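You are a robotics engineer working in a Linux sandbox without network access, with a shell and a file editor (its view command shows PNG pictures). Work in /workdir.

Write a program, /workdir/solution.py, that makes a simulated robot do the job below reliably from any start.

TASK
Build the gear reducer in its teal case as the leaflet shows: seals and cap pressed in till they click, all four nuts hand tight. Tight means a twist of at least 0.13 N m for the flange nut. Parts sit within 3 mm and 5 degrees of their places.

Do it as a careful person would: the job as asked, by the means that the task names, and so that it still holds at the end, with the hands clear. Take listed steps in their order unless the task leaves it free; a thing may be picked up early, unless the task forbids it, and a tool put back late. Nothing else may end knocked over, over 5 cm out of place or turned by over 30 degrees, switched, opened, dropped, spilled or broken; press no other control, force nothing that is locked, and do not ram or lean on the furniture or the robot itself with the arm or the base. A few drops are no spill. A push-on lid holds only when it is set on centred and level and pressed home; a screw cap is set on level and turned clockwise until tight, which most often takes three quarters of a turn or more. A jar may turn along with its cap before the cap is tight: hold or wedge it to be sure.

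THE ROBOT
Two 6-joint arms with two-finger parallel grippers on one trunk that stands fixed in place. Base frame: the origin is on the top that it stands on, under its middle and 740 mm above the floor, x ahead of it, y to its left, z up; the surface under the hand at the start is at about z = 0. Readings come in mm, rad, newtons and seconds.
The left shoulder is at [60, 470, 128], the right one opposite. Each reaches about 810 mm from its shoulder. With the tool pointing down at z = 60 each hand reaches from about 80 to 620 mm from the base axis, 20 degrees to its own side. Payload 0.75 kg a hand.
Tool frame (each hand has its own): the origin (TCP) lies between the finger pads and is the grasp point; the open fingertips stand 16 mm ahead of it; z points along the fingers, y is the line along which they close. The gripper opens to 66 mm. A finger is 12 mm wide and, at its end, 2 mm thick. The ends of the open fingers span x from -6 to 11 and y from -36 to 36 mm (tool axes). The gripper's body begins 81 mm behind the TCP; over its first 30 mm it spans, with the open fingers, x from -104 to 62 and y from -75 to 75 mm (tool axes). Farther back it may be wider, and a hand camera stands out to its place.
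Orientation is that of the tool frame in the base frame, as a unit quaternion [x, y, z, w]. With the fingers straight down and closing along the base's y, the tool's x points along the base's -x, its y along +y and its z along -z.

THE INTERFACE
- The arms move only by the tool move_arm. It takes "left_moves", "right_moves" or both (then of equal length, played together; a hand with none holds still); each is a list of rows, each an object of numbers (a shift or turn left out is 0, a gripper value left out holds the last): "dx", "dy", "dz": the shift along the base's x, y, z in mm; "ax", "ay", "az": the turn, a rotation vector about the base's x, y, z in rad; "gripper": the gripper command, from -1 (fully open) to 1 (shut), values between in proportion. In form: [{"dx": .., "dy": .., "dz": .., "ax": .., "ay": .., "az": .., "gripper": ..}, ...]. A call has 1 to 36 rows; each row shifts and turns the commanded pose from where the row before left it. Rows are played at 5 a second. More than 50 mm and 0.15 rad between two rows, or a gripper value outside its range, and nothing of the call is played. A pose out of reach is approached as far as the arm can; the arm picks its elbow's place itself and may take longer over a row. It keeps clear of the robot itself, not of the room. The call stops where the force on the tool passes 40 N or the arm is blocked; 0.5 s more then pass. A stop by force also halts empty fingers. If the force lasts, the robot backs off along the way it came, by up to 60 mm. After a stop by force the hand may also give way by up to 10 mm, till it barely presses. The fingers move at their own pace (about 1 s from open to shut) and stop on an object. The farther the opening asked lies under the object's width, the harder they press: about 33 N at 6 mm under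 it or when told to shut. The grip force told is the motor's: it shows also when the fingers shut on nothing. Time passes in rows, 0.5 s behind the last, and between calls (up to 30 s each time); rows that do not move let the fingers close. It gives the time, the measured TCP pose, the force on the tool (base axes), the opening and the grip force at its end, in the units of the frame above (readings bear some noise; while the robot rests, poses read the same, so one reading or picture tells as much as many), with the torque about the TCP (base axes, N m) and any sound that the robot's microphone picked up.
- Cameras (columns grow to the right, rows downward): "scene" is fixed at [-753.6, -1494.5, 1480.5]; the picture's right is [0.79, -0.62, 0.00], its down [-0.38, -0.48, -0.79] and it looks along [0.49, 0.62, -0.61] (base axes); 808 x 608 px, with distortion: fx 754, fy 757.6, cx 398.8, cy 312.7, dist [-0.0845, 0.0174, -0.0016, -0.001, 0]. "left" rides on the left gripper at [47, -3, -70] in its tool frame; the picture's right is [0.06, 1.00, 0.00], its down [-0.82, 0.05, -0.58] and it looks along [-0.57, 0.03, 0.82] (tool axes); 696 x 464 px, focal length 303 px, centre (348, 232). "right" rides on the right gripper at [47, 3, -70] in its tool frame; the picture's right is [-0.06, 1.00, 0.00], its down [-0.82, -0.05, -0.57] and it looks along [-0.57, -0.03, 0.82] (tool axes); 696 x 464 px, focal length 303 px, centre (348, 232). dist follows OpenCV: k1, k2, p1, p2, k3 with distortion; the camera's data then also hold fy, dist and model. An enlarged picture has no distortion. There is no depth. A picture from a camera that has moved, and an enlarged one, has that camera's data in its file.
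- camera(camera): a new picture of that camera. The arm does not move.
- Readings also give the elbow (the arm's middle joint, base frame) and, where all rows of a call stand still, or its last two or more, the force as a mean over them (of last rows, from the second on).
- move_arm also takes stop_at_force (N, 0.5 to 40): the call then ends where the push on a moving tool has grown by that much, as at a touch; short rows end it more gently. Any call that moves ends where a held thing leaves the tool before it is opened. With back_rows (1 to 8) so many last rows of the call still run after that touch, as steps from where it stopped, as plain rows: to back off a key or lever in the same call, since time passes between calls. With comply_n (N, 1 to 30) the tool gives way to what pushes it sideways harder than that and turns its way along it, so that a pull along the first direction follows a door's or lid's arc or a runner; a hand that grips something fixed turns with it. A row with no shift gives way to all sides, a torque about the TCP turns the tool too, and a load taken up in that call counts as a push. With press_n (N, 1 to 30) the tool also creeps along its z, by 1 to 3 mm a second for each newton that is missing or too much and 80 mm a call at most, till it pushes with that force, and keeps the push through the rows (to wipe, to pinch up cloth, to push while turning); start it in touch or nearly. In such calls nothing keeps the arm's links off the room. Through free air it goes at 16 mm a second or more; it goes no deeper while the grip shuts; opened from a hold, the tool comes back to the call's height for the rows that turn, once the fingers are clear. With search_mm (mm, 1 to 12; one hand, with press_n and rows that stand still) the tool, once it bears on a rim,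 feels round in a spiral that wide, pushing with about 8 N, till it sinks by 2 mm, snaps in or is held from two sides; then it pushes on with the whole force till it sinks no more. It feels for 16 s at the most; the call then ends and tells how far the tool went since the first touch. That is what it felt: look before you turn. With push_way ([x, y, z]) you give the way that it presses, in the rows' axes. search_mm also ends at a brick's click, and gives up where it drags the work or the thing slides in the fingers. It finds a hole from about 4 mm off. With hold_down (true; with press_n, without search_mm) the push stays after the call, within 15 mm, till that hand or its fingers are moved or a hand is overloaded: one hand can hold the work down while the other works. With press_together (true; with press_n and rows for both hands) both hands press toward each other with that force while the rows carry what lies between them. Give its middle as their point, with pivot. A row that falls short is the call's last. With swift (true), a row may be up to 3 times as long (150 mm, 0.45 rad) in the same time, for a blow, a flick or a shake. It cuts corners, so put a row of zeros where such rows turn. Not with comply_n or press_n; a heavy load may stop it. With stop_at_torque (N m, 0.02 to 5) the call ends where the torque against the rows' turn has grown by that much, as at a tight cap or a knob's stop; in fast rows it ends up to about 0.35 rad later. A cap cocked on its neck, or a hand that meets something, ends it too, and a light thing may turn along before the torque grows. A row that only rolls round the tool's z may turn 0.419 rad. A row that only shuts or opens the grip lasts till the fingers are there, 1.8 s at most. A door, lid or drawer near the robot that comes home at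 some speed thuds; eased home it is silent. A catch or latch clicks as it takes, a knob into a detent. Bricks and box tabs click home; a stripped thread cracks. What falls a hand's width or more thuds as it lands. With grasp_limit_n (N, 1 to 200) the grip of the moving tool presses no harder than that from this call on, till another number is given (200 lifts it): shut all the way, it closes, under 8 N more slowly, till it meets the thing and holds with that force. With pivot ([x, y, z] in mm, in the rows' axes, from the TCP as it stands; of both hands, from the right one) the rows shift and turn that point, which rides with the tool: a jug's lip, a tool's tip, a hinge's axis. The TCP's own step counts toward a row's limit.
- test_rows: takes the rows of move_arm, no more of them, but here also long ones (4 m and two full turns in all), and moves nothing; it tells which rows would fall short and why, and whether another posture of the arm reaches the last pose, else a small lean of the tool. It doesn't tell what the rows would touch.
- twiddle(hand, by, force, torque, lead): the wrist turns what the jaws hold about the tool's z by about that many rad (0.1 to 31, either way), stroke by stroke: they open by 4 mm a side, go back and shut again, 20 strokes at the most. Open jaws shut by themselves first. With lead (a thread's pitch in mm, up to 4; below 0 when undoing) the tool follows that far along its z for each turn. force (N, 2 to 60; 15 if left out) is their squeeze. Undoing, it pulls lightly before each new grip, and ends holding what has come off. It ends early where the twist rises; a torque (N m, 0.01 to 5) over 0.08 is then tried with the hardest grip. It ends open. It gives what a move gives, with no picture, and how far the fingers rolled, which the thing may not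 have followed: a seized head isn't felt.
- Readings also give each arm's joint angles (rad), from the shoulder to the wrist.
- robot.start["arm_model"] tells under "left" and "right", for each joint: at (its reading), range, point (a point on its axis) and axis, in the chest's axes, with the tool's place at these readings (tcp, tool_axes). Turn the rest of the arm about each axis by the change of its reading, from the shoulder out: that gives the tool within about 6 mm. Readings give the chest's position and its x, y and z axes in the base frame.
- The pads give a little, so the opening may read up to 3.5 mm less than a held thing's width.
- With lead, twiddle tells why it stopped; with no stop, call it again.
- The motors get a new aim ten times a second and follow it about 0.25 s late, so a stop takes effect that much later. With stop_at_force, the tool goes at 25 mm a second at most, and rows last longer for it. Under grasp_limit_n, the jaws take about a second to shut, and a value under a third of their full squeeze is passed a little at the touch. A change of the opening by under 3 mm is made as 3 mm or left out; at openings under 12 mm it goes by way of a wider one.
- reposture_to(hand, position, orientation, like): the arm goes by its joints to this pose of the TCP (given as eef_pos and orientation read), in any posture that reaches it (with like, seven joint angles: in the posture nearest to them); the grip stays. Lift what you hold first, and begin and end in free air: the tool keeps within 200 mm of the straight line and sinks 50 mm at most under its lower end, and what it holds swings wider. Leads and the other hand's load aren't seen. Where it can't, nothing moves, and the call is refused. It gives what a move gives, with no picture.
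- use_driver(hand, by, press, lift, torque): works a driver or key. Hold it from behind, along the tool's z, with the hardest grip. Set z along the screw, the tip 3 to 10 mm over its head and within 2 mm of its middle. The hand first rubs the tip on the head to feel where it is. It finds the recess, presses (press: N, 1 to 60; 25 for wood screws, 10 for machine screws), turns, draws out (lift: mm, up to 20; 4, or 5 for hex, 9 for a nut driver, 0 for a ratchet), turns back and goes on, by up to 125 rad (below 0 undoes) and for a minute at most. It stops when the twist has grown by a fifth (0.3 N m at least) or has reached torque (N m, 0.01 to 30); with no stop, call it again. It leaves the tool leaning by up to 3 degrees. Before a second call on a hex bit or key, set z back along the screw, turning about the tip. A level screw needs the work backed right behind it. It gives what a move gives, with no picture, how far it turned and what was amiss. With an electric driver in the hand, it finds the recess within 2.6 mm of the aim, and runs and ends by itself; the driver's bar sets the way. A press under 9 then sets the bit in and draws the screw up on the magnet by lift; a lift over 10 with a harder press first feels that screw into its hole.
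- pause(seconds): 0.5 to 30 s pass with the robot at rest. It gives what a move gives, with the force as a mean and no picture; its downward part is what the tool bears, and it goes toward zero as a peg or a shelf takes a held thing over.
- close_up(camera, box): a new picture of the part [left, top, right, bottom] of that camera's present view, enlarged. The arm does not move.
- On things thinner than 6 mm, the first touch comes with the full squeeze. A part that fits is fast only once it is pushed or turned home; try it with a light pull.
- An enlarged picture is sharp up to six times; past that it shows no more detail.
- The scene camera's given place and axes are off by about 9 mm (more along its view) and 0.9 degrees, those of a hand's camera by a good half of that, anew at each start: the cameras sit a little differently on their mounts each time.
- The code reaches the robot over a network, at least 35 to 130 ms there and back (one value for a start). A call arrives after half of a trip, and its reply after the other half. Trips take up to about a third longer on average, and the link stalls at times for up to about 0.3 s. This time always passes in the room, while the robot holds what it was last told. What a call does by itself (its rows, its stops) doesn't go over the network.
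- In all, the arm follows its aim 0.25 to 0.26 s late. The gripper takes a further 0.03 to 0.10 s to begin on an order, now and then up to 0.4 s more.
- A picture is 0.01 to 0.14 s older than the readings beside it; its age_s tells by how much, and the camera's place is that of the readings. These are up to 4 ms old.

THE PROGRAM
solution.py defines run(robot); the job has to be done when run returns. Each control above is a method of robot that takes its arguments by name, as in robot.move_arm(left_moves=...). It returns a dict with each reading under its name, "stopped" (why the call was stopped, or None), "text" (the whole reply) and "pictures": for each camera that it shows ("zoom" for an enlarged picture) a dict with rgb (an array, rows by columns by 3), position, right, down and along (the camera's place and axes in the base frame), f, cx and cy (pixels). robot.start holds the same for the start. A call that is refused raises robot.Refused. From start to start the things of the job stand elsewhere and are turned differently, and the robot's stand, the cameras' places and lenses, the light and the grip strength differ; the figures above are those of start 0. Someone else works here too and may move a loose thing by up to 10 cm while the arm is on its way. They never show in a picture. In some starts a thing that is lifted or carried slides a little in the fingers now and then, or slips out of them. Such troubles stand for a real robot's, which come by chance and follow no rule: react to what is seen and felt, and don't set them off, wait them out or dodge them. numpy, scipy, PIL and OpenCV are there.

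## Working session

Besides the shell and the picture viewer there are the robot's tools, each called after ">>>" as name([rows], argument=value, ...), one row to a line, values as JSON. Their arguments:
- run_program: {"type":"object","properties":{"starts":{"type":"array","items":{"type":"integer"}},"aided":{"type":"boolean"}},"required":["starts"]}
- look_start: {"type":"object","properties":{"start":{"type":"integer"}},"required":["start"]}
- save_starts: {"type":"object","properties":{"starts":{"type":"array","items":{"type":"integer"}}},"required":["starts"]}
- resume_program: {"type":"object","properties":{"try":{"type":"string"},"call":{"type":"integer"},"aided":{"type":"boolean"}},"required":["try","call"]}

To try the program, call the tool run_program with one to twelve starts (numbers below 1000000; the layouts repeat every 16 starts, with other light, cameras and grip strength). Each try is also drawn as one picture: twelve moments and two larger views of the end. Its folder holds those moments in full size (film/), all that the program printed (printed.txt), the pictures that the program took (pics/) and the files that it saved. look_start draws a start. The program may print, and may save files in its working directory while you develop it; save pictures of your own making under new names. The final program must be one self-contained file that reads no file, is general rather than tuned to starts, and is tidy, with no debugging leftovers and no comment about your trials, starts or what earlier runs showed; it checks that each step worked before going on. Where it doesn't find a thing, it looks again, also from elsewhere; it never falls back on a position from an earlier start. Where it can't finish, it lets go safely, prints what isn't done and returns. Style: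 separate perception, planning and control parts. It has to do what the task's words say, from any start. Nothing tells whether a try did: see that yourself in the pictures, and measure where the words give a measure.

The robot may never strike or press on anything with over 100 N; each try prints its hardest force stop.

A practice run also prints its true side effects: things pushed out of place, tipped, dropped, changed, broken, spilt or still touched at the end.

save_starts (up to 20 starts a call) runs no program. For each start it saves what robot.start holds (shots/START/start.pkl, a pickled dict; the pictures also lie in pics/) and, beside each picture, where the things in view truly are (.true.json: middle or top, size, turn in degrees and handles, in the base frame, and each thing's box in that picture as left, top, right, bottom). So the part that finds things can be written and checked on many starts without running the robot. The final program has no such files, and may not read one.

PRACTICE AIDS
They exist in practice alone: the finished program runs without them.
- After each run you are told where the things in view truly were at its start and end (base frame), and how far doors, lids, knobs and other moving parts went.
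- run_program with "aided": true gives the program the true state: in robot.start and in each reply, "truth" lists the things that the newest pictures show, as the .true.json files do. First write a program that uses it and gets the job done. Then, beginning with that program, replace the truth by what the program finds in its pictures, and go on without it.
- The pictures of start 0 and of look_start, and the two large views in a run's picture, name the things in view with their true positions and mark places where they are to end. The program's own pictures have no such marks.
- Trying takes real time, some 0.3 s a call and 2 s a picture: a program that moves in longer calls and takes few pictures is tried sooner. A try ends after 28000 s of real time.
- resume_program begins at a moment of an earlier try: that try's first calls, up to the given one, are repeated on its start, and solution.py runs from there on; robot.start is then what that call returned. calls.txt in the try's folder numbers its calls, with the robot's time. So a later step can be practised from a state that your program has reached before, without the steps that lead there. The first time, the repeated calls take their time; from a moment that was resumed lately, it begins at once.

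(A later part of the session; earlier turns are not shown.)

```bash
cd /workdir; cat src/a_geometry.py src/c_arm.py
```

```text
"""Builds the gear reducer with two soft arms and their hand cameras.

The file has four parts: geometry (frames and the shapes of the parts), perception (pictures to
poses), planning (grasps, reach and routes) and control (motions, skills and the leaflet's steps).
Lengths are in mm and angles in rad. Poses are 4 x 4 matrices.
"""
from dataclasses import dataclass
from itertools import islice

import cv2
import numpy as np
from scipy.spatial.transform import Rotation

# ======================================================================================
# GEOMETRY: frames
# ======================================================================================

X, Y, Z = np.eye(3)
TOOL_DOWN = np.diag([-1.0, 1.0, -1.0])
rad = np.radians


def pose(position=(0, 0, 0), axes=np.eye(3)):
    matrix = np.eye(4)
    matrix[:3, :3], matrix[:3, 3] = axes, position
    return matrix


def turn(vector):
    return cv2.Rodrigues(np.asarray(vector, float))[0]


def turn_vector(axes):
    return Rotation.from_matrix(axes).as_rotvec()


def inverse(frame):
    return pose(-frame[:3, :3].T @ frame[:3, 3], frame[:3, :3].T)


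def carry(frame, points):
    """Points given in a frame, expressed in its parent."""
    return np.asarray(points, float) @ frame[:3, :3].T + frame[:3, 3]


def nudged(frame, step):
    """A frame shifted by step[:3] and turned about its own origin by step[3:] (parent's axes)."""
    return pose(frame[:3, 3] + step[:3], turn(step[3:]) @ frame[:3, :3])


def difference(goal, frame):
    """The step that nudges a frame onto the goal."""
    return np.r_[goal[:3, 3] - frame[:3, 3], turn_vector(goal[:3, :3] @ frame[:3, :3].T)]


def shifted(frame, shift):
    return pose(frame[:3, 3] + shift, frame[:3, :3])


def raised(frame, height):
    return shifted(frame, height * Z)


def spun(frame, angle):
    """A frame turned about its own z."""
    return frame @ pose(axes=turn(angle * Z))


def turned_about(frame, point, vector):
    """A frame turned by a rotation vector about a point of its parent."""
    return pose(point + turn(vector) @ (frame[:3, 3] - point), turn(vector) @ frame[:3, :3])


def length(vector):
    return float(np.linalg.norm(vector))


def unit(vectors):
    vectors = np.asarray(vectors, float)
    return vectors / np.maximum(np.linalg.norm(vectors, axis=-1, keepdims=True), 1e-12)


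def turn_between(a, b):
    """The shortest turn that takes direction a to direction b."""
    axis = np.cross(unit(a), unit(b))
    return turn(unit(axis) * np.arctan2(length(axis), unit(a) @ unit(b)))


def lean_of(frame):
    """The angle between a frame's z and the vertical."""
    return float(np.arccos(np.clip(frame[2, 2], -1, 1)))


def heading(vector):
    return float(np.arctan2(vector[1], vector[0]))


def radial(angle):
    angle = np.asarray(angle, float)
    return np.stack([np.cos(angle), np.sin(angle), 0 * angle], -1)


def wrap(angle, period=2 * np.pi):
    return (angle + period / 2) % period - period / 2


def cross_matrix(v):
    return np.array([[0, -v[2], v[1]], [v[2], 0, -v[0]], [-v[1], v[0], 0]])


def spread(shift, tilt, lift=None, spin=None):
    """Covariance of a pose that is known to so many mm and degrees (sideways, upward; tilt, spin)."""
    lift, spin = shift if lift is None else lift, tilt if spin is None else spin
    return np.diag(np.r_[shift, shift, lift, rad([tilt, tilt, spin])] ** 2)


def moved_origin(arm):
    """Maps a step about one point to the same motion about a point that lies 'arm' away."""
    matrix = np.eye(6)
    matrix[:3, 3:] = -cross_matrix(arm)
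    return matrix


class Trouble(Exception):
    """A step did not work as it should."""


# ======================================================================================
# GEOMETRY: the arm
# ======================================================================================

JOINTS = [0, 1, 3, 4, 5, 6]


class Kinematics:
    """An arm's joints: waist, shoulder, elbow, forearm roll, wrist pitch and wrist roll."""

    def __init__(self, model, chest):
        points, angles = np.array(model["point"]) + chest, model["at"]
        self.shoulder, elbow, wrist = points[1], points[3], points[5]
        upper = elbow - self.shoulder
        self.upper, self.fore, self.hand = length(upper), length(wrist - elbow), length(model["tcp"] + chest - wrist)
        self.crook = np.arctan2(upper @ radial(heading(wrist - self.shoulder)), upper[2]) - angles[1]
        self.low, self.high = np.array(model["range"])[JOINTS].T

    def chain(self, q):
        """The tool's pose, each joint's axis and a point on each axis."""
        waist = turn(q[0] * Z)
        forearm = waist @ turn((q[1] + q[2]) * Y)
        rolled = forearm @ turn(q[3] * Z)
        tool = rolled @ turn(q[4] * Y) @ turn(q[5] * Z)
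        elbow = self.shoulder + self.upper * waist @ [np.sin(q[1] + self.crook), 0, np.cos(q[1] + self.crook)]
        wrist = elbow + self.fore * forearm[:, 2]
        axes = np.array([Z, waist[:, 1], waist[:, 1], forearm[:, 2], rolled[:, 1], tool[:, 2]])
        points = np.array([self.shoulder, self.shoulder, elbow, wrist, wrist, wrist])
        return pose(wrist + self.hand * tool[:, 2], tool), axes, points

    def tool(self, q):
        return self.chain(q)[0]

    def jacobian(self, q):
        tool, axes, points = self.chain(q)
        return np.c_[np.cross(axes, tool[:3, 3] - points), axes].T

    def with_joints_held(self, q, held_at, held, point):
        """Joint angles that put a point of the tool where q puts it, while some joints stay behind."""
        slopes = np.diag([1, 1, 1, 25, 25, 25]) @ moved_origin(self.tool(q)[:3, :3] @ point) @ self.jacobian(q)
        step = np.where(held, held_at - q, 0)
        if not held.all():
            step[~held] = np.linalg.lstsq(slopes[:, ~held], -slopes @ step, rcond=None)[0]
        return q + step

    def stretch(self, tool):
        """How much of the arm's length a pose leaves unused."""
        return self.upper + self.fore - length(tool[:3, 3] - self.hand * tool[:3, 2] - self.shoulder)

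    def solve(self, tool):
        """Joint angles for a pose, elbow up. A pose too far away gives the arm at full stretch."""
        way = tool[:3, 3] - self.hand * tool[:3, 2] - self.shoulder
        span = min(length(way), self.upper + self.fore - 0.01)
        slope = np.arctan2(np.hypot(way[0], way[1]), way[2])
        upper = slope - np.arccos((span ** 2 + self.upper ** 2 - self.fore ** 2) / (2 * span * self.upper))
        fore = slope + np.arccos((span ** 2 + self.fore ** 2 - self.upper ** 2) / (2 * span * self.fore))
        rest = (turn(heading(way) * Z) @ turn(fore * Y)).T @ tool[:3, :3]
        return np.array([heading(way), upper - self.crook, fore - upper + self.crook, heading(rest[:, 2]),
                         np.arccos(np.clip(rest[2, 2], -1, 1)), np.arctan2(rest[2, 1], -rest[2, 0])])
```

```bash
cd /workdir; cat src/b_edges.py src/d_shapes.py
```

```text
# ======================================================================================
# GEOMETRY: outlines
# ======================================================================================

# How the colour changes when an edge is crossed outward, as weights on log brightness,
# log red/green and log green/blue. ANY stands for a change of any kind.
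BRIGHTER, DARKER = (1.0, 0, 0), (-1.0, 0, 0)
REDDER, LESS_RED = (0, 1.0, 0), (0, -1.0, 0)
WARMER, LESS_YELLOW = (0, 0.8, 1.2), (0, 0, -1.0)
LESS_GREEN = (0, 1.2, -0.7)
ANY = (0, 0, 0)


@dataclass
class Outline:
    """Edge points of a shape with the edge's direction, the way across it and the colour change."""
    points: np.ndarray
    along: np.ndarray
    across: np.ndarray
    cue: np.ndarray

    def __getitem__(self, keep):
        return Outline(self.points[keep], self.along[keep], self.across[keep], self.cue[keep])

    def __len__(self):
        return len(self.points)

    def placed(self, frame):
        axes = frame[:3, :3].T
        return Outline(carry(frame, self.points), self.along @ axes, self.across @ axes, self.cue)

    def cued(self, cue):
        return Outline(self.points, self.along, self.across, np.tile(cue, (len(self), 1)))

    def facing(self, eye, least=0.0):
        """The points whose outward side is turned to the eye."""
        return self[(unit(eye - self.points) * self.across).sum(1) > least]

    def averted(self, eye, least=0.0):
        return self[(unit(eye - self.points) * self.across).sum(1) < -least]

    @staticmethod
    def join(pieces):
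        return Outline(*(np.vstack([getattr(piece, name) for piece in pieces])
                         for name in ("points", "along", "across", "cue")))


def arc(radius, z, cue, count=40, centre=(0, 0), span=(0, 2 * np.pi)):
    outward = radial(span[0] + (np.arange(count) + 0.5) / count * (span[1] - span[0]))
    return Outline(np.r_[centre, z] + radius * outward, np.cross(Z, outward), outward, np.tile(cue, (count, 1)))


def segment(start, end, across, cue, count):
    start, end = np.asarray(start, float), np.asarray(end, float)
    points = start + ((np.arange(count) + 0.5) / count)[:, None] * (end - start)
    return Outline(points, *(np.tile(row, (count, 1)).astype(float) for row in (unit(end - start), across, cue)))


def flanks(radius, low, high, eye, cue, count, centre=(0, 0)):
    """The two lines that bound an upright cylinder as the eye sees it."""
    towards = eye[:2] - centre
    half = np.arccos(min(1.0, radius / length(towards)))
    lines = []
    for outward in radial(heading(towards) + np.array([half, -half])):
        foot = np.r_[centre, 0] + radius * outward
        lines.append(segment(foot + low * Z, foot + high * Z, outward, cue, count))
    return Outline.join(lines)[np.full(2 * count, half > 0.3)]


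@dataclass
class Oval:
    """The hull of two circles on the y axis."""
    y_large: float
    r_large: float
    y_small: float
    r_small: float

    @property
    def taper(self):
        return np.arcsin((self.r_large - self.r_small) / (self.y_small - self.y_large))

    def grown(self, by):
        return Oval(self.y_large, self.r_large + by, self.y_small, self.r_small + by)

    def distance(self, points):
        """Signed distance from the oval, seen from above."""
        x, y = abs(points[..., 0]), points[..., 1]
        nearest = np.clip(y - x * np.tan(self.taper), self.y_large, self.y_small)
        return np.hypot(x, y - nearest) - self.r_large + (nearest - self.y_large) * np.sin(self.taper)

    def outline(self, z, cue, count=24):
        taper = self.taper
        pieces = [arc(self.r_large, z, cue, 2 * count, (0, self.y_large), (np.pi - taper, 2 * np.pi + taper)),
                  arc(self.r_small, z, cue, 3 * count // 2, (0, self.y_small), (taper, np.pi - taper))]
        for outward in radial([taper, np.pi - taper]):
            pieces.append(segment([0, self.y_large, z] + self.r_large * outward,
                                  [0, self.y_small, z] + self.r_small * outward, outward, cue, count))
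        return Outline.join(pieces)


def from_block(across, along):
    """The signed distance from a prism, given those from its side and from its ends."""
    return np.hypot(np.maximum(across, 0), np.maximum(along, 0)) + np.minimum(np.maximum(across, along), 0)


SIGHT_STEPS = np.cumsum(1.5 * 1.07 ** np.arange(27))


def in_sight(points, eye, solid):
    """Whether the lines from points to the eye miss a solid, given as a test on points."""
    return ~solid(points[:, None] + SIGHT_STEPS[:, None] * unit(eye - points)[:, None]).any(1)

# ======================================================================================
# GEOMETRY: the case and the hand
# ======================================================================================

# The case's frame lies on the table under the layshaft, with y towards the input shaft.
OUTPUT, LAY, INPUT = -58.0, 0.0, 48.0
PLATE_TOP, FLOOR, RIM, STUD_TOP = 8.07, 23.87, 67.2, 103.0
PLATE = np.array([[-83.4, -134.3, 0], [83.4, -134.3, 0], [83.4, 108, 0], [-83.4, 108, 0]])
INSIDE, OUTSIDE = Oval(-57.73, 51.36, 47.77, 37.08), Oval(-57.73, 57.72, 47.77, 44.4)
STUDS = np.array([[-63.65, -57.57], [63.65, -57.57], [-51, 44.06], [51, 44.06]])
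POCKETS = {OUTPUT: 24.37, LAY: 18.12, INPUT: 18.12}


def from_studs(points):
    return np.linalg.norm(points[..., None, :2] - STUDS, axis=-1).min(-1)


def in_case_wall(points):
    studs = from_studs(points)
    wall = (INSIDE.distance(points) > 0) & (OUTSIDE.distance(points) < 0) | (studs < 11)
    return wall & (points[..., 2] < RIM - 0.5) | (studs < 5) & (points[..., 2] < STUD_TOP)


def plate_outline(eye):
    pieces = []
    for start, end in zip(PLATE, np.roll(PLATE, -1, 0)):
        outward, count = np.cross(unit(end - start), Z), int(length(end - start) / 6)
        pieces += [segment(start + PLATE_TOP * Z, end + PLATE_TOP * Z, outward, WARMER, count),
                   segment(start, end, outward, BRIGHTER, count // 2).facing(eye, 0.25)]
    return Outline.join(pieces)


def rim_outline():
    outside = OUTSIDE.outline(RIM, LESS_RED)
    pieces = [INSIDE.outline(RIM, REDDER), outside[from_studs(outside.points) > 18]]
    for stud in STUDS:
        outward = 0 if stud[0] > 0 else np.pi
        pieces.append(arc(11.12, RIM, LESS_RED, 8, stud, (outward - 1.4, outward + 1.4)))
    return Outline.join(pieces)


def empty_case(eye):
    pockets = [arc(radius, FLOOR, REDDER, 36, (0, y)) for y, radius in POCKETS.items()]
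    outline = Outline.join(pockets + [rim_outline(), plate_outline(eye)])
    return outline[in_sight(outline.points, eye, in_case_wall)]


# A finger in the tool's frame, with y counted from its pad: the corners of its tip and of its root.
TIP, PAD = 16.0, 3.0
FINGER = np.array([[8.3, 0, TIP], [-1.7, 0, TIP], [8.3, 1.57, TIP], [-15.7, 3.94, -20], [13.6, 22.3, -20]])


def finger_outline(opening):
    pieces = []
    for side in (1, -1):
        near, far, back, far_root, near_root = (FINGER + opening / 2 * Y) * (1, side, 1)
        pieces += [segment(near, far, -side * Y, BRIGHTER, 14),
                   segment(far + 0.05 * (far_root - far), far_root, -side * Y, BRIGHTER, 20),
                   segment(back + 0.03 * (near_root - back), back + 0.6 * (near_root - back), X + Z, BRIGHTER, 20),
                   segment(near + 0.5 * side * Y, near + 1.3 * side * Y, X + Z, BRIGHTER, 3)]
    return Outline.join(pieces)


def finger_hulls(opening):
    """Corners of the two fingers as far back as the camera sees them."""
    corners = np.vstack([FINGER, [[-1.7, 1.6, TIP], [11, 0, -45], [17, 40, -50], [-24, 4, -45], [-26, 42, -50]]])
    return [(corners + opening / 2 * Y) * (1, side, 1) for side in (1, -1)]
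```

```bash
cd /workdir; cat src/d_zparts.py
```

```text
# ======================================================================================
# GEOMETRY: the parts
# ======================================================================================


class Prism:
    """An upright piece of a thing, between the heights low and high."""

    def distance(self, points, footed=False):
        """Signed distance from the piece. A footed piece reaches down to the table."""
        along = points[..., 2] - self.high
        return from_block(self.across(points), along if footed else np.maximum(along, self.low - points[..., 2]))

    def corners(self):
        return np.vstack([self.border() + z * Z for z in (self.low, self.high)])


@dataclass
class Tube(Prism):
    """A round piece. A drawn tube's flanks belong to the part's outline."""
    inner: float
    outer: float
    low: float
    high: float
    centre: tuple = (0.0, 0.0)
    drawn: bool = True

    def across(self, points):
        radius = np.hypot(points[..., 0] - self.centre[0], points[..., 1] - self.centre[1])
        return np.maximum(radius - self.outer, self.inner - radius if self.inner else -np.inf)

    def border(self):
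        return arc(self.outer, 0, ANY, 24, self.centre).points


@dataclass
class Block(Prism):
    half: tuple
    low: float
    high: float
    centre: tuple = (0.0, 0.0)
    drawn = False

    def across(self, points):
        return from_block(*np.moveaxis(abs(points[..., :2] - self.centre) - self.half, -1, 0))

    def border(self):
        return np.c_[np.array([[1, 1], [-1, 1], [-1, -1], [1, -1]]) * self.half + self.centre, np.zeros(4)]


@dataclass
class Wall(Prism):
    """A piece that follows the case's wall."""
    low: float
    high: float
    drawn = False

    def across(self, points):
        return np.maximum(OUTSIDE.distance(points), -INSIDE.distance(points))

    def border(self):
        return OUTSIDE.outline(0, ANY, 8).points


@dataclass
class Grip:
    """Where the pads close on a part: between two heights, on something of this width."""
    width: float
    low: float
    high: float
    aside: float = 0.0          # how far the pads' middle lies off the centre, along their line
    centre: tuple = (0.0, 0.0)
    facings: tuple = ()         # in the part's frame; any will do if none is given
    room: float = 7.0           # the gap on each side before the fingers close
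    force: float = 200.0


@dataclass(eq=False)
class Part:
    """A kind of thing. Its frame lies in its underside, on its axis."""
    name: str
    pieces: list
    edges: list = ()
    grips: list = ()
    swatches: list = ()         # (colour, points) as seen from above
    fold: int = 0               # how often its outline repeats in a turn; 0 if it is round
    mark: Outline = None        # the edges that tell its turn
    tumbles: tuple = ()         # the angles at which it lies when it has fallen over

    def __post_init__(self):
        self.hull = np.vstack([piece.corners() for piece in self.pieces])
        self.height = float(self.hull[:, 2].max())
        self.radius = float(np.hypot(*self.hull[:, :2].T).max())

    def distance(self, points, footed=False):
        return np.min([piece.distance(points, footed) for piece in self.pieces], axis=0)

    def resting(self, tilt, spin):
        """The part's pose on the table, with its top fallen by this tilt towards this direction."""
        axes = turn(spin * Z) @ turn(tilt * Y)
        return pose(-(self.hull @ axes[2]).min() * Z, axes)

    def __call__(self, eye):
        """The part's edges that an eye can see."""
        sides = [flanks(tube.outer, tube.low + 1, tube.high - 1, eye, ANY, int(tube.high - tube.low) // 2, tube.centre)
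                 for tube in self.pieces if tube.drawn and tube.high - tube.low > 5]
        outline = Outline.join(self.edges + sides)
        return outline[in_sight(outline.points, eye, lambda points: self.distance(points) < -0.4)]


def ring(radius, z, centre=(0, 0)):
    return arc(radius, z, ANY, 12, centre).points


def grid(xs, ys, z):
    return np.array([[x, y, z] for x in xs for y in ys], float)


def teeth(count, root, tip, z):
    """The tooth flanks on a gear's face, with a gap on the x axis."""
    pieces = []
    for angle in (np.arange(count) + 0.5) * 2 * np.pi / count:
        for side in (1, -1):
            pieces.append(segment([root + 0.8, 1.6 * side, z], [tip - 0.5, 0.7 * side, z], side * Y, ANY, 2)
                          .placed(pose(axes=turn(angle * Z))))
    return Outline.join(pieces)


def hexagon(across, z):
    sides = [segment([across / 2, -across * 0.25, z], [across / 2, across * 0.25, z], X, ANY, 6)]
    return Outline.join([sides[0].placed(pose(axes=turn(k * np.pi / 3 * Z))) for k in range(6)])


def bearing(name, bore, inner_ring, outer_ring, outer, height):
    wall = outer - np.sqrt(bore ** 2 - 6 ** 2)
    return Part(name, [Tube(bore, outer, 0, height, drawn=False)],
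                [arc(inner_ring, height - 0.45, REDDER), arc(outer_ring, height - 0.45, LESS_RED, 60),
                 arc(outer, height - 0.6, ANY, 30), arc(bore, height - 0.6, ANY, 20)],
                [Grip(2 * outer, height - 6, height)]
                + [Grip(wall, height - 5, height, side * (outer - wall / 2), room=bore / 2) for side in (1, -1)],
                [("red", ring((inner_ring + outer_ring) / 2, height)), ("not red", ring(bore - 3, height)),
                 ("table", ring(outer + 9, 0))])


def seal(name, bore, outer):
    return Part(name, [Tube(bore, outer, 0, 8)],
                [arc(outer, 7, ANY, 60), arc(outer, 0.8, ANY, 60), arc(bore, 7, ANY, 30), arc(bore, 0.8, ANY, 30)],
                [Grip(2 * outer, 3, 8)],
                [("black", ring(outer - 5, 8)), ("not black", ring(bore - 5, 4)), ("table", ring(outer + 7, 0))])


SMALL_BEARING = bearing("small bearing", 7.55, 10.1, 15.05, 17.5, 11)
LARGE_BEARING = bearing("large bearing", 12.55, 15.25, 20.65, 23.5, 12)
SMALL_SEAL, LARGE_SEAL = seal("small seal", 7.65, 19), seal("large seal", 12.65, 25)

CAP = Part("cap", [Tube(0, 19, 0, 8)], [arc(19, 7, ANY, 60), arc(19, 0.6, LESS_YELLOW, 60)], [Grip(38, 3, 8)],
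           [("yellow", ring(14, 8)), ("not rough", ring(5, 8)), ("table", ring(26, 0))])

SLEEVE = Part("sleeve", [Tube(12.7, 16.1, 0, 16.5, drawn=False)],
              [arc(16.1, 15.7, ANY, 60), arc(12.7, 15.7, ANY, 50), arc(16.1, 0.5, ANY, 30)], [Grip(32.2, 6, 16.5)],
              [("rough", ring(14.5, 14)), ("dim", ring(7, 8)), ("not rough", ring(2, 8)), ("table", ring(26, 0))])

NUT = Part("nut", [Tube(5.2, 10.4, 0, 2.5), Tube(5.2, 8.5, 2.5, 12, drawn=False)],
           [hexagon(16.4, 11.6), arc(5.9, 11.6, BRIGHTER, 30), arc(10.55, 1.8, ANY, 40)],
           [Grip(17, 4, 12, facings=tuple(np.pi / 6 + np.arange(6) * np.pi / 3))],
           [("grey", ring(7, 12)), ("rough", ring(5, 12)), ("dim", ring(1.5, 12)), ("table", ring(19, 0))], fold=6)

KEY = Outline.join([segment([14.5, -2.2, 33], [14.5, 2.2, 33], X, ANY, 8)]
                   + [segment([12.5, 2.65 * side, 33], [14.2, 2.65 * side, 33], side * Y, ANY, 8) for side in (1, -1)]
                   + [segment([14.55, 2.65 * side, 18], [14.55, 2.65 * side, 31], side * Y, ANY, 8) for side in (1, -1)])
HOLLOW_SHAFT = Part("hollow shaft", [Tube(8, 12.25, 14, 88), Tube(8, 15.5, 11.5, 14), Tube(8, 12.25, 0, 11.5)],
                    [arc(7.85, 86.8, BRIGHTER, 40), arc(12.25, 86.7, ANY, 50), arc(15.5, 13.4, ANY, 50), arc(12.25, 1, ANY, 30)],
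                    [Grip(24.5, 68, 88)],
                    [("rough", ring(9, 88)), ("grey", ring(10, 88)), ("dim", ring(3, 88)), ("not table", ring(5, 70)), ("not table", ring(14, 12))],
                    mark=KEY, tumbles=(rad(92.5),))

PINION = Part("input pinion",
              [Tube(0, 7.25, 57.5, 104), Tube(0, 10, 48, 57.5), Tube(0, 11.5, 30, 48, drawn=False),
               Tube(0, 10, 10.5, 30), Tube(0, 7.25, 0, 10.5), Tube(14.5, 15.8, 30, 48)],
              [arc(7.25, 103.2, ANY, 30), arc(10, 56.7, ANY, 30), arc(10, 48, ANY, 20), arc(10, 11.2, ANY, 20),
               arc(7.25, 1, ANY, 20), teeth(14, 11.5, 16, 48)],
              [Grip(14.5, 82, 104)],
              [("grey", ring(3, 104)), ("not grey", ring(22, 104)), ("rough", ring(13, 48)), ("grey", ring(12, 48)),
               ("not rough", ring(27, 42))],
              fold=14, tumbles=(rad(98),))

LAYSHAFT = Part("layshaft",
                [Tube(0, 7.25, 57.5, 68), Tube(0, 10, 46, 57.5), Tube(0, 33, 34, 46, drawn=False), Tube(0, 15, 13, 34),
                 Tube(0, 10, 10.5, 13), Tube(0, 7.25, 0, 10.5), Tube(35, 35.8, 34, 46)],
                [arc(7.25, 66.8, ANY, 24), arc(9.7, 57.4, ANY, 24), arc(27, 45.7, BRIGHTER, 60), arc(13, 45.7, ANY, 30),
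                 arc(7.25, 1, ANY, 20), teeth(34, 31.3, 35.8, 45.7)],
                [Grip(20, 47.5, 57.5)],
                [("grey", ring(21, 46)), ("rough", ring(34, 44)), ("table", ring(50, 30))], fold=34, tumbles=(rad(50),))

KEYWAY = Outline.join([segment([16.2, -3.3, 26], [16.2, 3.3, 26], X, ANY, 10)]
                      + [segment([13, 3.9 * side, 26], [15.8, 3.9 * side, 26], side * Y, ANY, 6) for side in (1, -1)])
WHEEL = Part("wheel", [Tube(12.6, 19.2, 0, 26, drawn=False), Tube(12.6, 45.5, 0, 9, drawn=False), Tube(36.2, 45.5, 0, 12)],
             [arc(13.1, 26, ANY, 40, span=(0.4, 2 * np.pi - 0.4)), arc(18.9, 26, ANY, 50), arc(36.2, 12, ANY, 80),
              arc(41.1, 12, ANY, 44, span=(-np.pi / 44, 87 * np.pi / 44)), teeth(44, 40.7, 45, 12)],
             [Grip(38.4, 14.5, 26)],
             [("bronze", ring(29, 12)), ("rough", ring(43, 12)), ("dim", ring(5, 20)), ("table", ring(56, 0))],
             fold=44, mark=KEYWAY)

BOSSES = {OUTPUT: (17.0, 25.45, 28.7), LAY: (11.5, 19.45, 22.8), INPUT: (11.5, 19.45, 22.8)}
EAR_TOP, BOSS_TOP = 16.2, 23.0
PLAIN_SIDE = OUTSIDE.grown(0.2).outline(0, ANY)
PLAIN_SIDE = PLAIN_SIDE[from_studs(PLAIN_SIDE.points) > 17]
COVER = Part("cover",
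             [Tube(inner, outer, 4, BOSS_TOP, (0, y), drawn=False) for y, (_, inner, outer) in BOSSES.items()]
             + [Tube(5.5, 11, 0, EAR_TOP, tuple(stud), drawn=False) for stud in STUDS]
             + [Tube(BOSSES[y][0], radius, 0, 4, (0, y)) for y, radius in ((OUTPUT, 57.5), (LAY, 50), (INPUT, 44))],
             [arc(radius, BOSS_TOP, cue, 36, (0, y)) for y, (_, inner, outer) in BOSSES.items()
              for radius, cue in ((inner, BRIGHTER), (outer, DARKER))]
             + [arc(radius, EAR_TOP, cue, 16, stud) for stud in STUDS for radius, cue in ((5.35, BRIGHTER), (10.8, ANY))]
             + [PLAIN_SIDE.placed(pose(3.2 * Z))],
             [Grip(45.6, 8, 23, facings=(np.pi / 2, -np.pi / 2), room=6)],
             [("teal", OUTSIDE.grown(-6).outline(4, ANY, 4).points), ("not teal", PLAIN_SIDE.points[::6] * (1.15, 1.07, 1)),
              ("teal", np.vstack([ring(8, 14, stud)[::2] for stud in STUDS]))], fold=1)

MORE_GREEN = tuple(-np.array(LESS_GREEN))
GASKET = Part("gasket",
              [Tube(5.6, 11.3, 0, 2, tuple(stud)) for stud in STUDS] + [Wall(0, 2)],
              [PLAIN_SIDE.placed(pose(Z)).cued(LESS_GREEN), INSIDE.grown(-0.15).outline(1, MORE_GREEN)]
              + [arc(5.4, 1, MORE_GREEN, 16, stud) for stud in STUDS],
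              [Grip(7, -2.5, 2, centre=(side * 45.0, 14.0), room=8, force=20,
                    facings=(side * OUTSIDE.taper + np.pi / 2, side * OUTSIDE.taper - np.pi / 2)) for side in (1, -1)],
              [("green", OUTSIDE.grown(-3.3).outline(10, ANY, 6).points), ("not green", ring(25, 10)),
               ("green", np.vstack([ring(8, 10, stud)[::2] for stud in STUDS]))], fold=1)

CASE = Part("case",
            [Block((83.4, 121.15), 0, PLATE_TOP, (0, -13.15)), Wall(0, RIM)]
            + [Tube(0, 11.1, 0, RIM, tuple(stud), drawn=False) for stud in STUDS]
            + [Tube(0, 4.9, RIM, STUD_TOP, tuple(stud)) for stud in STUDS],
            [arc(radius, FLOOR, REDDER, 36, (0, y)) for y, radius in POCKETS.items()] + [rim_outline()])
MAST = Part("mast", [Tube(0, 55, 0, 40), Tube(0, 35, 0, 600)])
PEDESTAL = Part("arm's foot", [Tube(0, 108, 0, 22), Tube(0, 65, 0, 170)])
RACK_FLOOR = 4.0
RACK = Part("rack", [Block((27, 103), 0, 14)], fold=2,
            swatches=[("pale", grid((-18, 18), range(-90, 91, 20), 12)), ("not pale", grid((-34, 34), range(-90, 91, 20), 12)),
                      ("not pale", grid((-15, 0, 15), (-112, 112), 12))])
TRAY = Part("tray", [Block((62, 95), 0, 3, (0, -12))] + [Block((62, 4), 0, 10, (0, y)) for y in (-85, -11, 59)])
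LEAFLET = Part("leaflet", [Block((60, 213), 0, 20 + 40 * k, (60 + 18 * k, 0)) for k in range(7)], fold=1,
               swatches=[("pale", grid((4,), range(-200, 201, 25), 6)), ("not table", grid((20, 40), range(-200, 201, 50), 30)),
                         ("table", grid((-8,), range(-200, 201, 25), 0)), ("table", grid((0, 12), (-226, 226), 0))])


@dataclass(eq=False)
class Item:
    """A thing and where it is."""
    part: Part
    pose: np.ndarray

    @property
    def place(self):
        return self.pose[:3, 3]

    @property
    def hull(self):
        return carry(self.pose, self.part.hull)

    @property
    def footprint(self):
        return cv2.convexHull(self.hull[:, :2].astype(np.float32))

    @property
    def upright(self):
        return lean_of(self.pose) < rad(20)

    def distance(self, points, footed=False):
        return self.part.distance(carry(inverse(self.pose), points), footed and self.upright)

    def outline(self, eye):
        return self.part(carry(inverse(self.pose), eye)).placed(self.pose)


class Bench:
    """Everything on the table."""

    def __init__(self, case, loose, fixtures):
        self.case, self.loose, self.fixtures, self.fitted = Item(CASE, case), loose, fixtures, []

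    def things(self, ignore=()):
        return [item for item in [self.case] + self.fixtures + self.fitted + self.loose if item not in ignore]

    def fitted_one(self, part):
        return next((item for item in self.fitted if item.part is part), None)

    def in_case(self, y, z, x=0.0):
        return self.case.pose @ pose([x, y, z])

    def ground(self, part, frame):
        """The height of what a part rests on at this place."""
        if part is GASKET:
            return TRAY.height
        in_rack = any(item.part is RACK and item.distance(frame[:3, 3], footed=True) < -8 for item in self.fixtures)
        return RACK_FLOOR if in_rack and part.tumbles and lean_of(frame) < rad(20) else 0.0

    def has_room_for(self, item):
        """Whether a part's place is not taken by something else."""
        bearers = (TRAY,) if item.part is GASKET else (RACK,) if item.place[2] > 0 and item.upright else ()
        own = item.footprint
        others = [other.footprint for other in self.things([item]) if other.part not in bearers]
        return all(cv2.intersectConvexConvex(own, other)[0] < 0.3 * min(cv2.contourArea(own), cv2.contourArea(other))
                   for other in others)

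    def clearance(self, ignore=(), enough=12.0):
        """A function that tells how near points come to anything on their way down from above."""
        boxes = [(item, item.hull[:, :2].min(0) - enough, item.hull.max(0) + enough) for item in self.things(ignore)]

        def nearest(points):
            least, low, high = enough, points.min(0), points.max(0)
            for item, start, end in boxes:
                if (high[:2] > start).all() and (low < end).all():
                    near = points[(points[:, :2] > start).all(1) & (points < end).all(1)]
                    least = min(least, item.distance(near, footed=True).min(initial=enough))
            return least
        return nearest

    def covers(self, points, eye, also=(), ignore=()):
        """Whether the case, its parts or some other things stand between points and an eye."""
        items = [item for item in [self.case] + self.fitted + list(also) if item not in ignore]

        def solid(probes):
            inside = np.zeros(probes.shape[:-1], bool)
            for item in items:
                near = ((probes > item.hull.min(0)) & (probes < item.hull.max(0))).all(-1)
                inside[near] |= item.distance(probes[near]) < -0.4
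            return inside
        return ~in_sight(points, eye, solid)

    def uncovered(self, item):
        """The shape of a fitted part without the edges that the rest of the assembly covers."""
        def shape(eye):
            outline = item.part(eye)
            return outline[~self.covers(carry(item.pose, outline.points), carry(item.pose, eye), ignore=[item])]
        return shape

    def assembly(self, eye, held=()):
        """The edges of the case and its parts that an eye sees, as a shape in the case's frame."""
        into_case = inverse(self.case.pose)
        outline = Outline.join([item.outline(eye) for item in [self.case] + self.fitted])
        closed = RIM + 3.5 if self.fitted_one(COVER) else RIM + 0.5 if self.fitted_one(GASKET) else 0
        outline = Outline.join([outline[outline.points[:, 2] > closed],
                                plate_outline(carry(into_case, eye)).placed(self.case.pose)])
        outline = outline[~self.covers(outline.points, eye, held)].placed(into_case)
        return lambda _eye: outline
```

```bash
cd /workdir; cat src/e_vision.py src/f_calibration.py
```

```text
# ======================================================================================
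# PERCEPTION: pictures and edge fitting
# ======================================================================================


class View:
    """A picture with its camera. 'read' is the camera's pose as read, 'pose' the best estimate."""

    def __init__(self, picture, side=None, tool_read=None, opening=None):
        self.side, self.tool_read, self.tool, self.opening = side, tool_read, tool_read, opening
        self.rgb = picture["rgb"]
        self.f, self.centre = picture["f"], np.array([picture["cx"], picture["cy"]], float)
        axes = np.array([picture["right"], picture["down"], picture["along"]], float).T
        self.read = pose(picture["position"], Rotation.from_matrix(axes).as_matrix())
        self.pose = self.read
        logs = np.log(cv2.GaussianBlur(self.rgb.astype(np.float32), (0, 0), 0.7) + 12)
        self.cues = logs @ np.float32([[1 / 3, 1, 0], [1 / 3, -1, 1], [1 / 3, 0, -1]])
        self.hidden = np.zeros(self.rgb.shape[:2], np.uint8)

    @property
    def eye(self):
        return self.pose[:3, 3]

    def depth(self, points):
        return (points - self.eye) @ self.pose[:3, 2]

    def project(self, points):
        local = (np.asarray(points, float) - self.eye) @ self.pose[:3, :3]
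        return local[..., :2] / np.maximum(local[..., 2:], 1.0) * self.f + self.centre

    def ray(self, pixels):
        flat = (np.asarray(pixels, float) - self.centre) / self.f
        return np.concatenate([flat, np.ones(flat.shape[:-1] + (1,))], -1) @ self.pose[:3, :3].T

    def on_level(self, pixels, z):
        rays = self.ray(pixels)
        return self.eye + rays * (z - self.eye[2]) / np.minimum(rays[..., 2:], -1e-3)

    def sample(self, pixels, image=None):
        pixels = np.asarray(pixels, np.float32)
        flat = pixels.reshape(-1, 2)
        padded = np.pad(flat, ((0, -len(flat) % 1024 + 1024), (0, 0))).reshape(-1, 1024, 2)
        image = self.cues if image is None else image
        values = cv2.remap(image, padded, None, cv2.INTER_LINEAR, borderMode=cv2.BORDER_REPLICATE)
        return values.reshape((-1,) + image.shape[2:])[:len(flat)].reshape(pixels.shape[:-1] + image.shape[2:])

    def shows(self, pixels, hidden=None):
        height, width = self.hidden.shape
        inside = ((pixels > 3) & (pixels < (width - 4, height - 4))).all(-1)
        return inside & (self.sample(pixels, self.hidden if hidden is None else hidden) == 0)

    def hide(self, points, margin=3):
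        """Marks the hull of these points as covered by something near."""
        points = points[self.depth(points) > 5]
        if len(points) > 2:
            hull = cv2.convexHull(np.clip(self.project(points), -20000, 20000).astype(np.int32))
            cv2.fillPoly(self.hidden, [hull], 255)
            cv2.polylines(self.hidden, [hull], True, 255, 2 * margin + 1)

    def normals(self, outline):
        """Pixels of an outline's points and the outward directions across it in the picture."""
        pixels = self.project(outline.points)
        along = unit(self.project(outline.points + 0.1 * outline.along) - pixels)
        normals = along[:, ::-1] * (1, -1)
        outward = self.project(outline.points + 0.1 * outline.across) - pixels
        return pixels, normals * np.where((outward * normals).sum(1) < 0, -1, 1)[:, None]


def side_by_side(left, right):
    """Two neighbouring enlargements as one picture of even exposure."""
    gain = np.median((left["rgb"][:, -1] + 1.0) / (right["rgb"][:, 0] + 1.0), axis=0)
    return dict(left, rgb=np.hstack([left["rgb"], np.clip(right["rgb"] * gain, 0, 255).astype(np.uint8)]))


def edge_strength(change, cue):
    """How strongly colour changes look like the edges that their cues describe."""
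    vague = ~cue.any(-1)
    size = np.sqrt(((change * np.float32([0.7, 1.5, 1.5])) ** 2).sum(-1))
    return np.where(vague, size, (change * cue).sum(-1))


def find_edges(view, outline, reach, faint):
    """Looks across an outline for its edges. Gives pixels, normals, offsets and which were found."""
    pixels, normals = view.normals(outline)
    pitch = max(0.5, reach / 14)
    gap = max(1, int(round(1.0 / pitch)))
    offsets = np.arange(-np.ceil(reach / pitch) - gap, np.ceil(reach / pitch) + gap + 1) * pitch
    across = pixels[:, None] + offsets[None, :, None] * normals[:, None]
    sideways = normals[:, None, ::-1] * (1.2, -1.2)
    strips = sum(view.sample(across + k * sideways) for k in (-1, 0, 1)) / 3
    strength = edge_strength(strips[:, 2 * gap:] - strips[:, :-2 * gap], outline.cue[:, None])
    offsets = offsets[gap:-gap]
    peak = np.zeros(strength.shape, bool)
    peak[:, 1:-1] = (strength[:, 1:-1] >= strength[:, 2:]) & (strength[:, 1:-1] > strength[:, :-2])
    merit = np.sqrt(np.maximum(strength, 0)) * peak * (1 - 0.4 * (offsets / reach) ** 2)
    rows, best = np.arange(len(outline)), np.clip(merit.argmax(1), 1, len(offsets) - 2)
    before, at, after = (strength[rows, best + k] for k in (-1, 0, 1))
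    fine = np.clip(0.5 * (before - after) / np.minimum(before - 2 * at + after, -1e-6), -1, 1)
    found = peak[rows, best] & (at > faint)
    return pixels, normals, offsets[best] + fine * pitch, found


@dataclass
class Fit:
    """A shape's pose in a picture, what the picture tells of it and how well the edges agree."""
    pose: np.ndarray
    information: np.ndarray
    matched: int
    share: float

    def spread(self, prior):
        return np.linalg.inv(self.information + np.linalg.inv(prior))


def seen_outline(view, shape, frame):
    outline = shape(carry(inverse(frame), view.eye)).placed(frame)
    return outline[view.shows(view.project(outline.points)) & (view.depth(outline.points) > 10)]


def fit_shape(views, shape, guess, prior, reaches, start=None, faint=0.06):
    """Fits a shape (its outline as a function of the eye) to pictures. Reaches are in mm."""
    views = views if isinstance(views, list) else [views]
    frame, stiffness = guess if start is None else start, np.linalg.inv(prior)
    information, matched, total = np.zeros((6, 6)), 0, 0
    for reach in reaches:
        slopes, misses, grains, total = [], [], [], 0
        for view in views:
            outline = seen_outline(view, shape, frame)
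            if len(outline) < 4:
                continue
            scale = view.f / np.median(view.depth(outline.points))
            window = max(2.0, reach * scale)
            pixels, normals, offsets, found = find_edges(view, outline, window, faint)
            points, flat = outline.points[found], (pixels[found] - view.centre) / view.f
            gradient = np.c_[normals[found], -(normals[found] * flat).sum(1)] @ view.pose[:3, :3].T
            gradient *= view.f / view.depth(points)[:, None]
            slopes.append(np.c_[gradient, np.cross(points - frame[:3, 3], gradient)])
            misses.append(offsets[found])
            grains.append(np.tile([max(0.6, 0.12 * scale), window], (found.sum(), 1)))
            total += len(outline)
        if not total:
            return Fit(frame, np.zeros((6, 6)), 0, 0.0)
        slopes, misses, (grain, window) = np.vstack(slopes), np.concatenate(misses), np.vstack(grains).T
        pull, step = difference(guess, frame), np.zeros(6)
        for shrink in (0.7, 0.5, 0.35, 0.25, 0.2, 0.2):
            width = np.maximum(grain, window * shrink)
            weights = 1 / (1 + ((misses - slopes @ step) / width) ** 2) ** 2 / (2.5 * width) ** 2
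            information = slopes.T @ (slopes * weights[:, None])
            step = np.linalg.solve(information + stiffness, slopes.T @ (weights * misses) + stiffness @ pull)
        matched = int((abs(misses - slopes @ step) < 1.6 * grain).sum())
        frame = nudged(frame, step)
    return Fit(frame, information, matched, matched / total)


def edge_score(view, outline, pixels, normals, gap):
    """The mean edge strength along outlines drawn at these pixels (any leading axes)."""
    smooth = cv2.GaussianBlur(view.cues, (0, 0), 0.6 * gap)
    change = view.sample(pixels + gap * normals, smooth) - view.sample(pixels - gap * normals, smooth)
    return (np.clip(edge_strength(change, outline.cue), -0.3, 0.3) * view.shows(pixels)).mean(-1)


def mark_scores(view, mark, frames):
    """How sharply all the edges of a small mark show, for each of its possible poses."""
    gap = float(np.clip(0.3 * view.f / view.depth(frames[0][:3, 3]), 1, 2))
    pixels, normals = (np.array(column) for column in zip(*(view.normals(mark.placed(frame)) for frame in frames)))
    sharp = cv2.GaussianBlur(view.cues, (0, 0), 0.5 * gap) - cv2.GaussianBlur(view.cues, (0, 0), 3 * gap)
    change = view.sample(pixels + gap * normals, sharp) - view.sample(pixels - gap * normals, sharp)
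    strength = np.minimum(edge_strength(change, mark.cue), 0.5) * view.shows(pixels)
    return np.exp(np.log(strength + 0.01).mean(-1))


def best_shifts(view, shape, frame, reach, pitch, count=1):
    """Slides a shape sideways to the line of sight, and gives the poses at which its edges match best."""
    outline = seen_outline(view, shape, frame)
    if len(outline) < 8:
        return [frame]
    outline = outline[::max(1, len(outline) // 150)]
    depth = np.median(view.depth(outline.points))
    scale = view.f / depth
    pixels, normals = view.normals(outline)
    steps = np.arange(-reach, reach + 0.1, pitch) * scale
    grid = np.stack(np.meshgrid(steps, steps), -1)
    score = edge_score(view, outline, pixels + grid[:, :, None], normals, max(1.0, 0.8 * pitch * scale))
    score = np.where(score >= cv2.dilate(score.astype(np.float32), np.ones((5, 5))) - 1e-6, score, -1)
    order = np.argsort(-score.ravel())[:count]
    return [shifted(frame, view.pose[:3, :2] @ shift / scale) for shift in grid.reshape(-1, 2)[order]]


# ======================================================================================
# PERCEPTION: calibration
# ======================================================================================


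class Calibration:
    """One Gaussian over each arm's reading errors, its camera's mount and the case's pose.

    An arm has 27 numbers: six joint offsets, a shift and a turn of the tool, a shift that grows
    with the tool's place, and a shift and a turn of the camera on the tool.
    """
    ARM = np.r_[rad([0.8, 0.4, 0.4, 2.5, 1.8, 1.5]), [4.0] * 3, rad([0.3] * 3), [0.004] * 9, [5.0] * 3, rad([0.4] * 3)]
    CASE = np.r_[60.0, 60.0, 0.05, rad([0.02, 0.02, 20.0])]
    SPANS = {"left": slice(0, 27), "right": slice(27, 54)}
    MIDDLE = np.array([330.0, 0.0, 170.0])

    def __init__(self, arms):
        self.arms = arms
        self.scale = np.r_[self.ARM, self.ARM, self.CASE]
        self.state, self.covariance = np.zeros(60), np.diag(self.scale ** 2)
        self.rough_case = np.eye(4)

    def _numbers(self, side, state):
        return (self.state if state is None else state)[self.SPANS[side]]

    def case(self, state=None):
        return nudged(self.rough_case, (self.state if state is None else state)[54:])

    def tool(self, side, read, state=None):
        """Where a tool truly is when it is read at this pose."""
        arm, numbers = self.arms[side], self._numbers(side, state)
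        q = arm.solve(read)
        step = difference(arm.tool(q + numbers[:6]), arm.tool(q)) + numbers[6:12]
        step[:3] += numbers[12:21].reshape(3, 3) @ (read[:3, 3] - self.MIDDLE)
        return nudged(read, step)

    def reading_for(self, side, tool):
        """What the tool's pose will read when it truly is at this pose."""
        read = tool
        for _ in range(3):
            read = nudged(read, difference(tool, self.tool(side, read)))
        return read

    def mount(self, view, state=None):
        return nudged(inverse(view.tool_read) @ view.read, self._numbers(view.side, state)[21:])

    def camera(self, view, state=None):
        return self.tool(view.side, view.tool_read, state) @ self.mount(view, state)

    def place(self, view):
        """Gives a hand camera's view the best known poses, and marks what its fingers cover."""
        view.tool, view.pose = self.tool(view.side, view.tool_read), self.camera(view)
        view.hidden[:] = 0
        for corners in finger_hulls(view.opening):
            view.hide(carry(view.tool, corners), int(view.f / 60))
        return view

    def learn_case(self, view, fit):
        assumed = view.pose
        return self._learn(lambda state: assumed @ inverse(self.camera(view, state)) @ self.case(state),
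                           fit, spread(0.2, 0.06))

    def learn_fingers(self, view, fit):
        assumed = view.pose
        return self._learn(lambda state: assumed @ inverse(self.mount(view, state)), fit, spread(0.3, 0.1))

    def _learn(self, predict, fit, floor):
        """An iterated Kalman step. A fit that is far off the prediction is left out."""
        noise = fit.spread(spread(50, 20)) + floor
        state = self.state
        for _ in range(2):
            expected = predict(state)
            slopes = np.array([difference(predict(state + 0.01 * size * axis), expected) / (0.01 * size)
                               for size, axis in zip(self.scale, np.eye(60))]).T
            miss = difference(fit.pose, expected) + slopes @ (state - self.state)
            weight = np.linalg.inv(slopes @ self.covariance @ slopes.T + noise)
            gain = self.covariance @ slopes.T @ weight
            state = self.state + gain @ miss
        if miss @ weight @ miss > 45:
            return False
        self.state, self.covariance = state, self.covariance - gain @ slopes @ self.covariance
        return True
```

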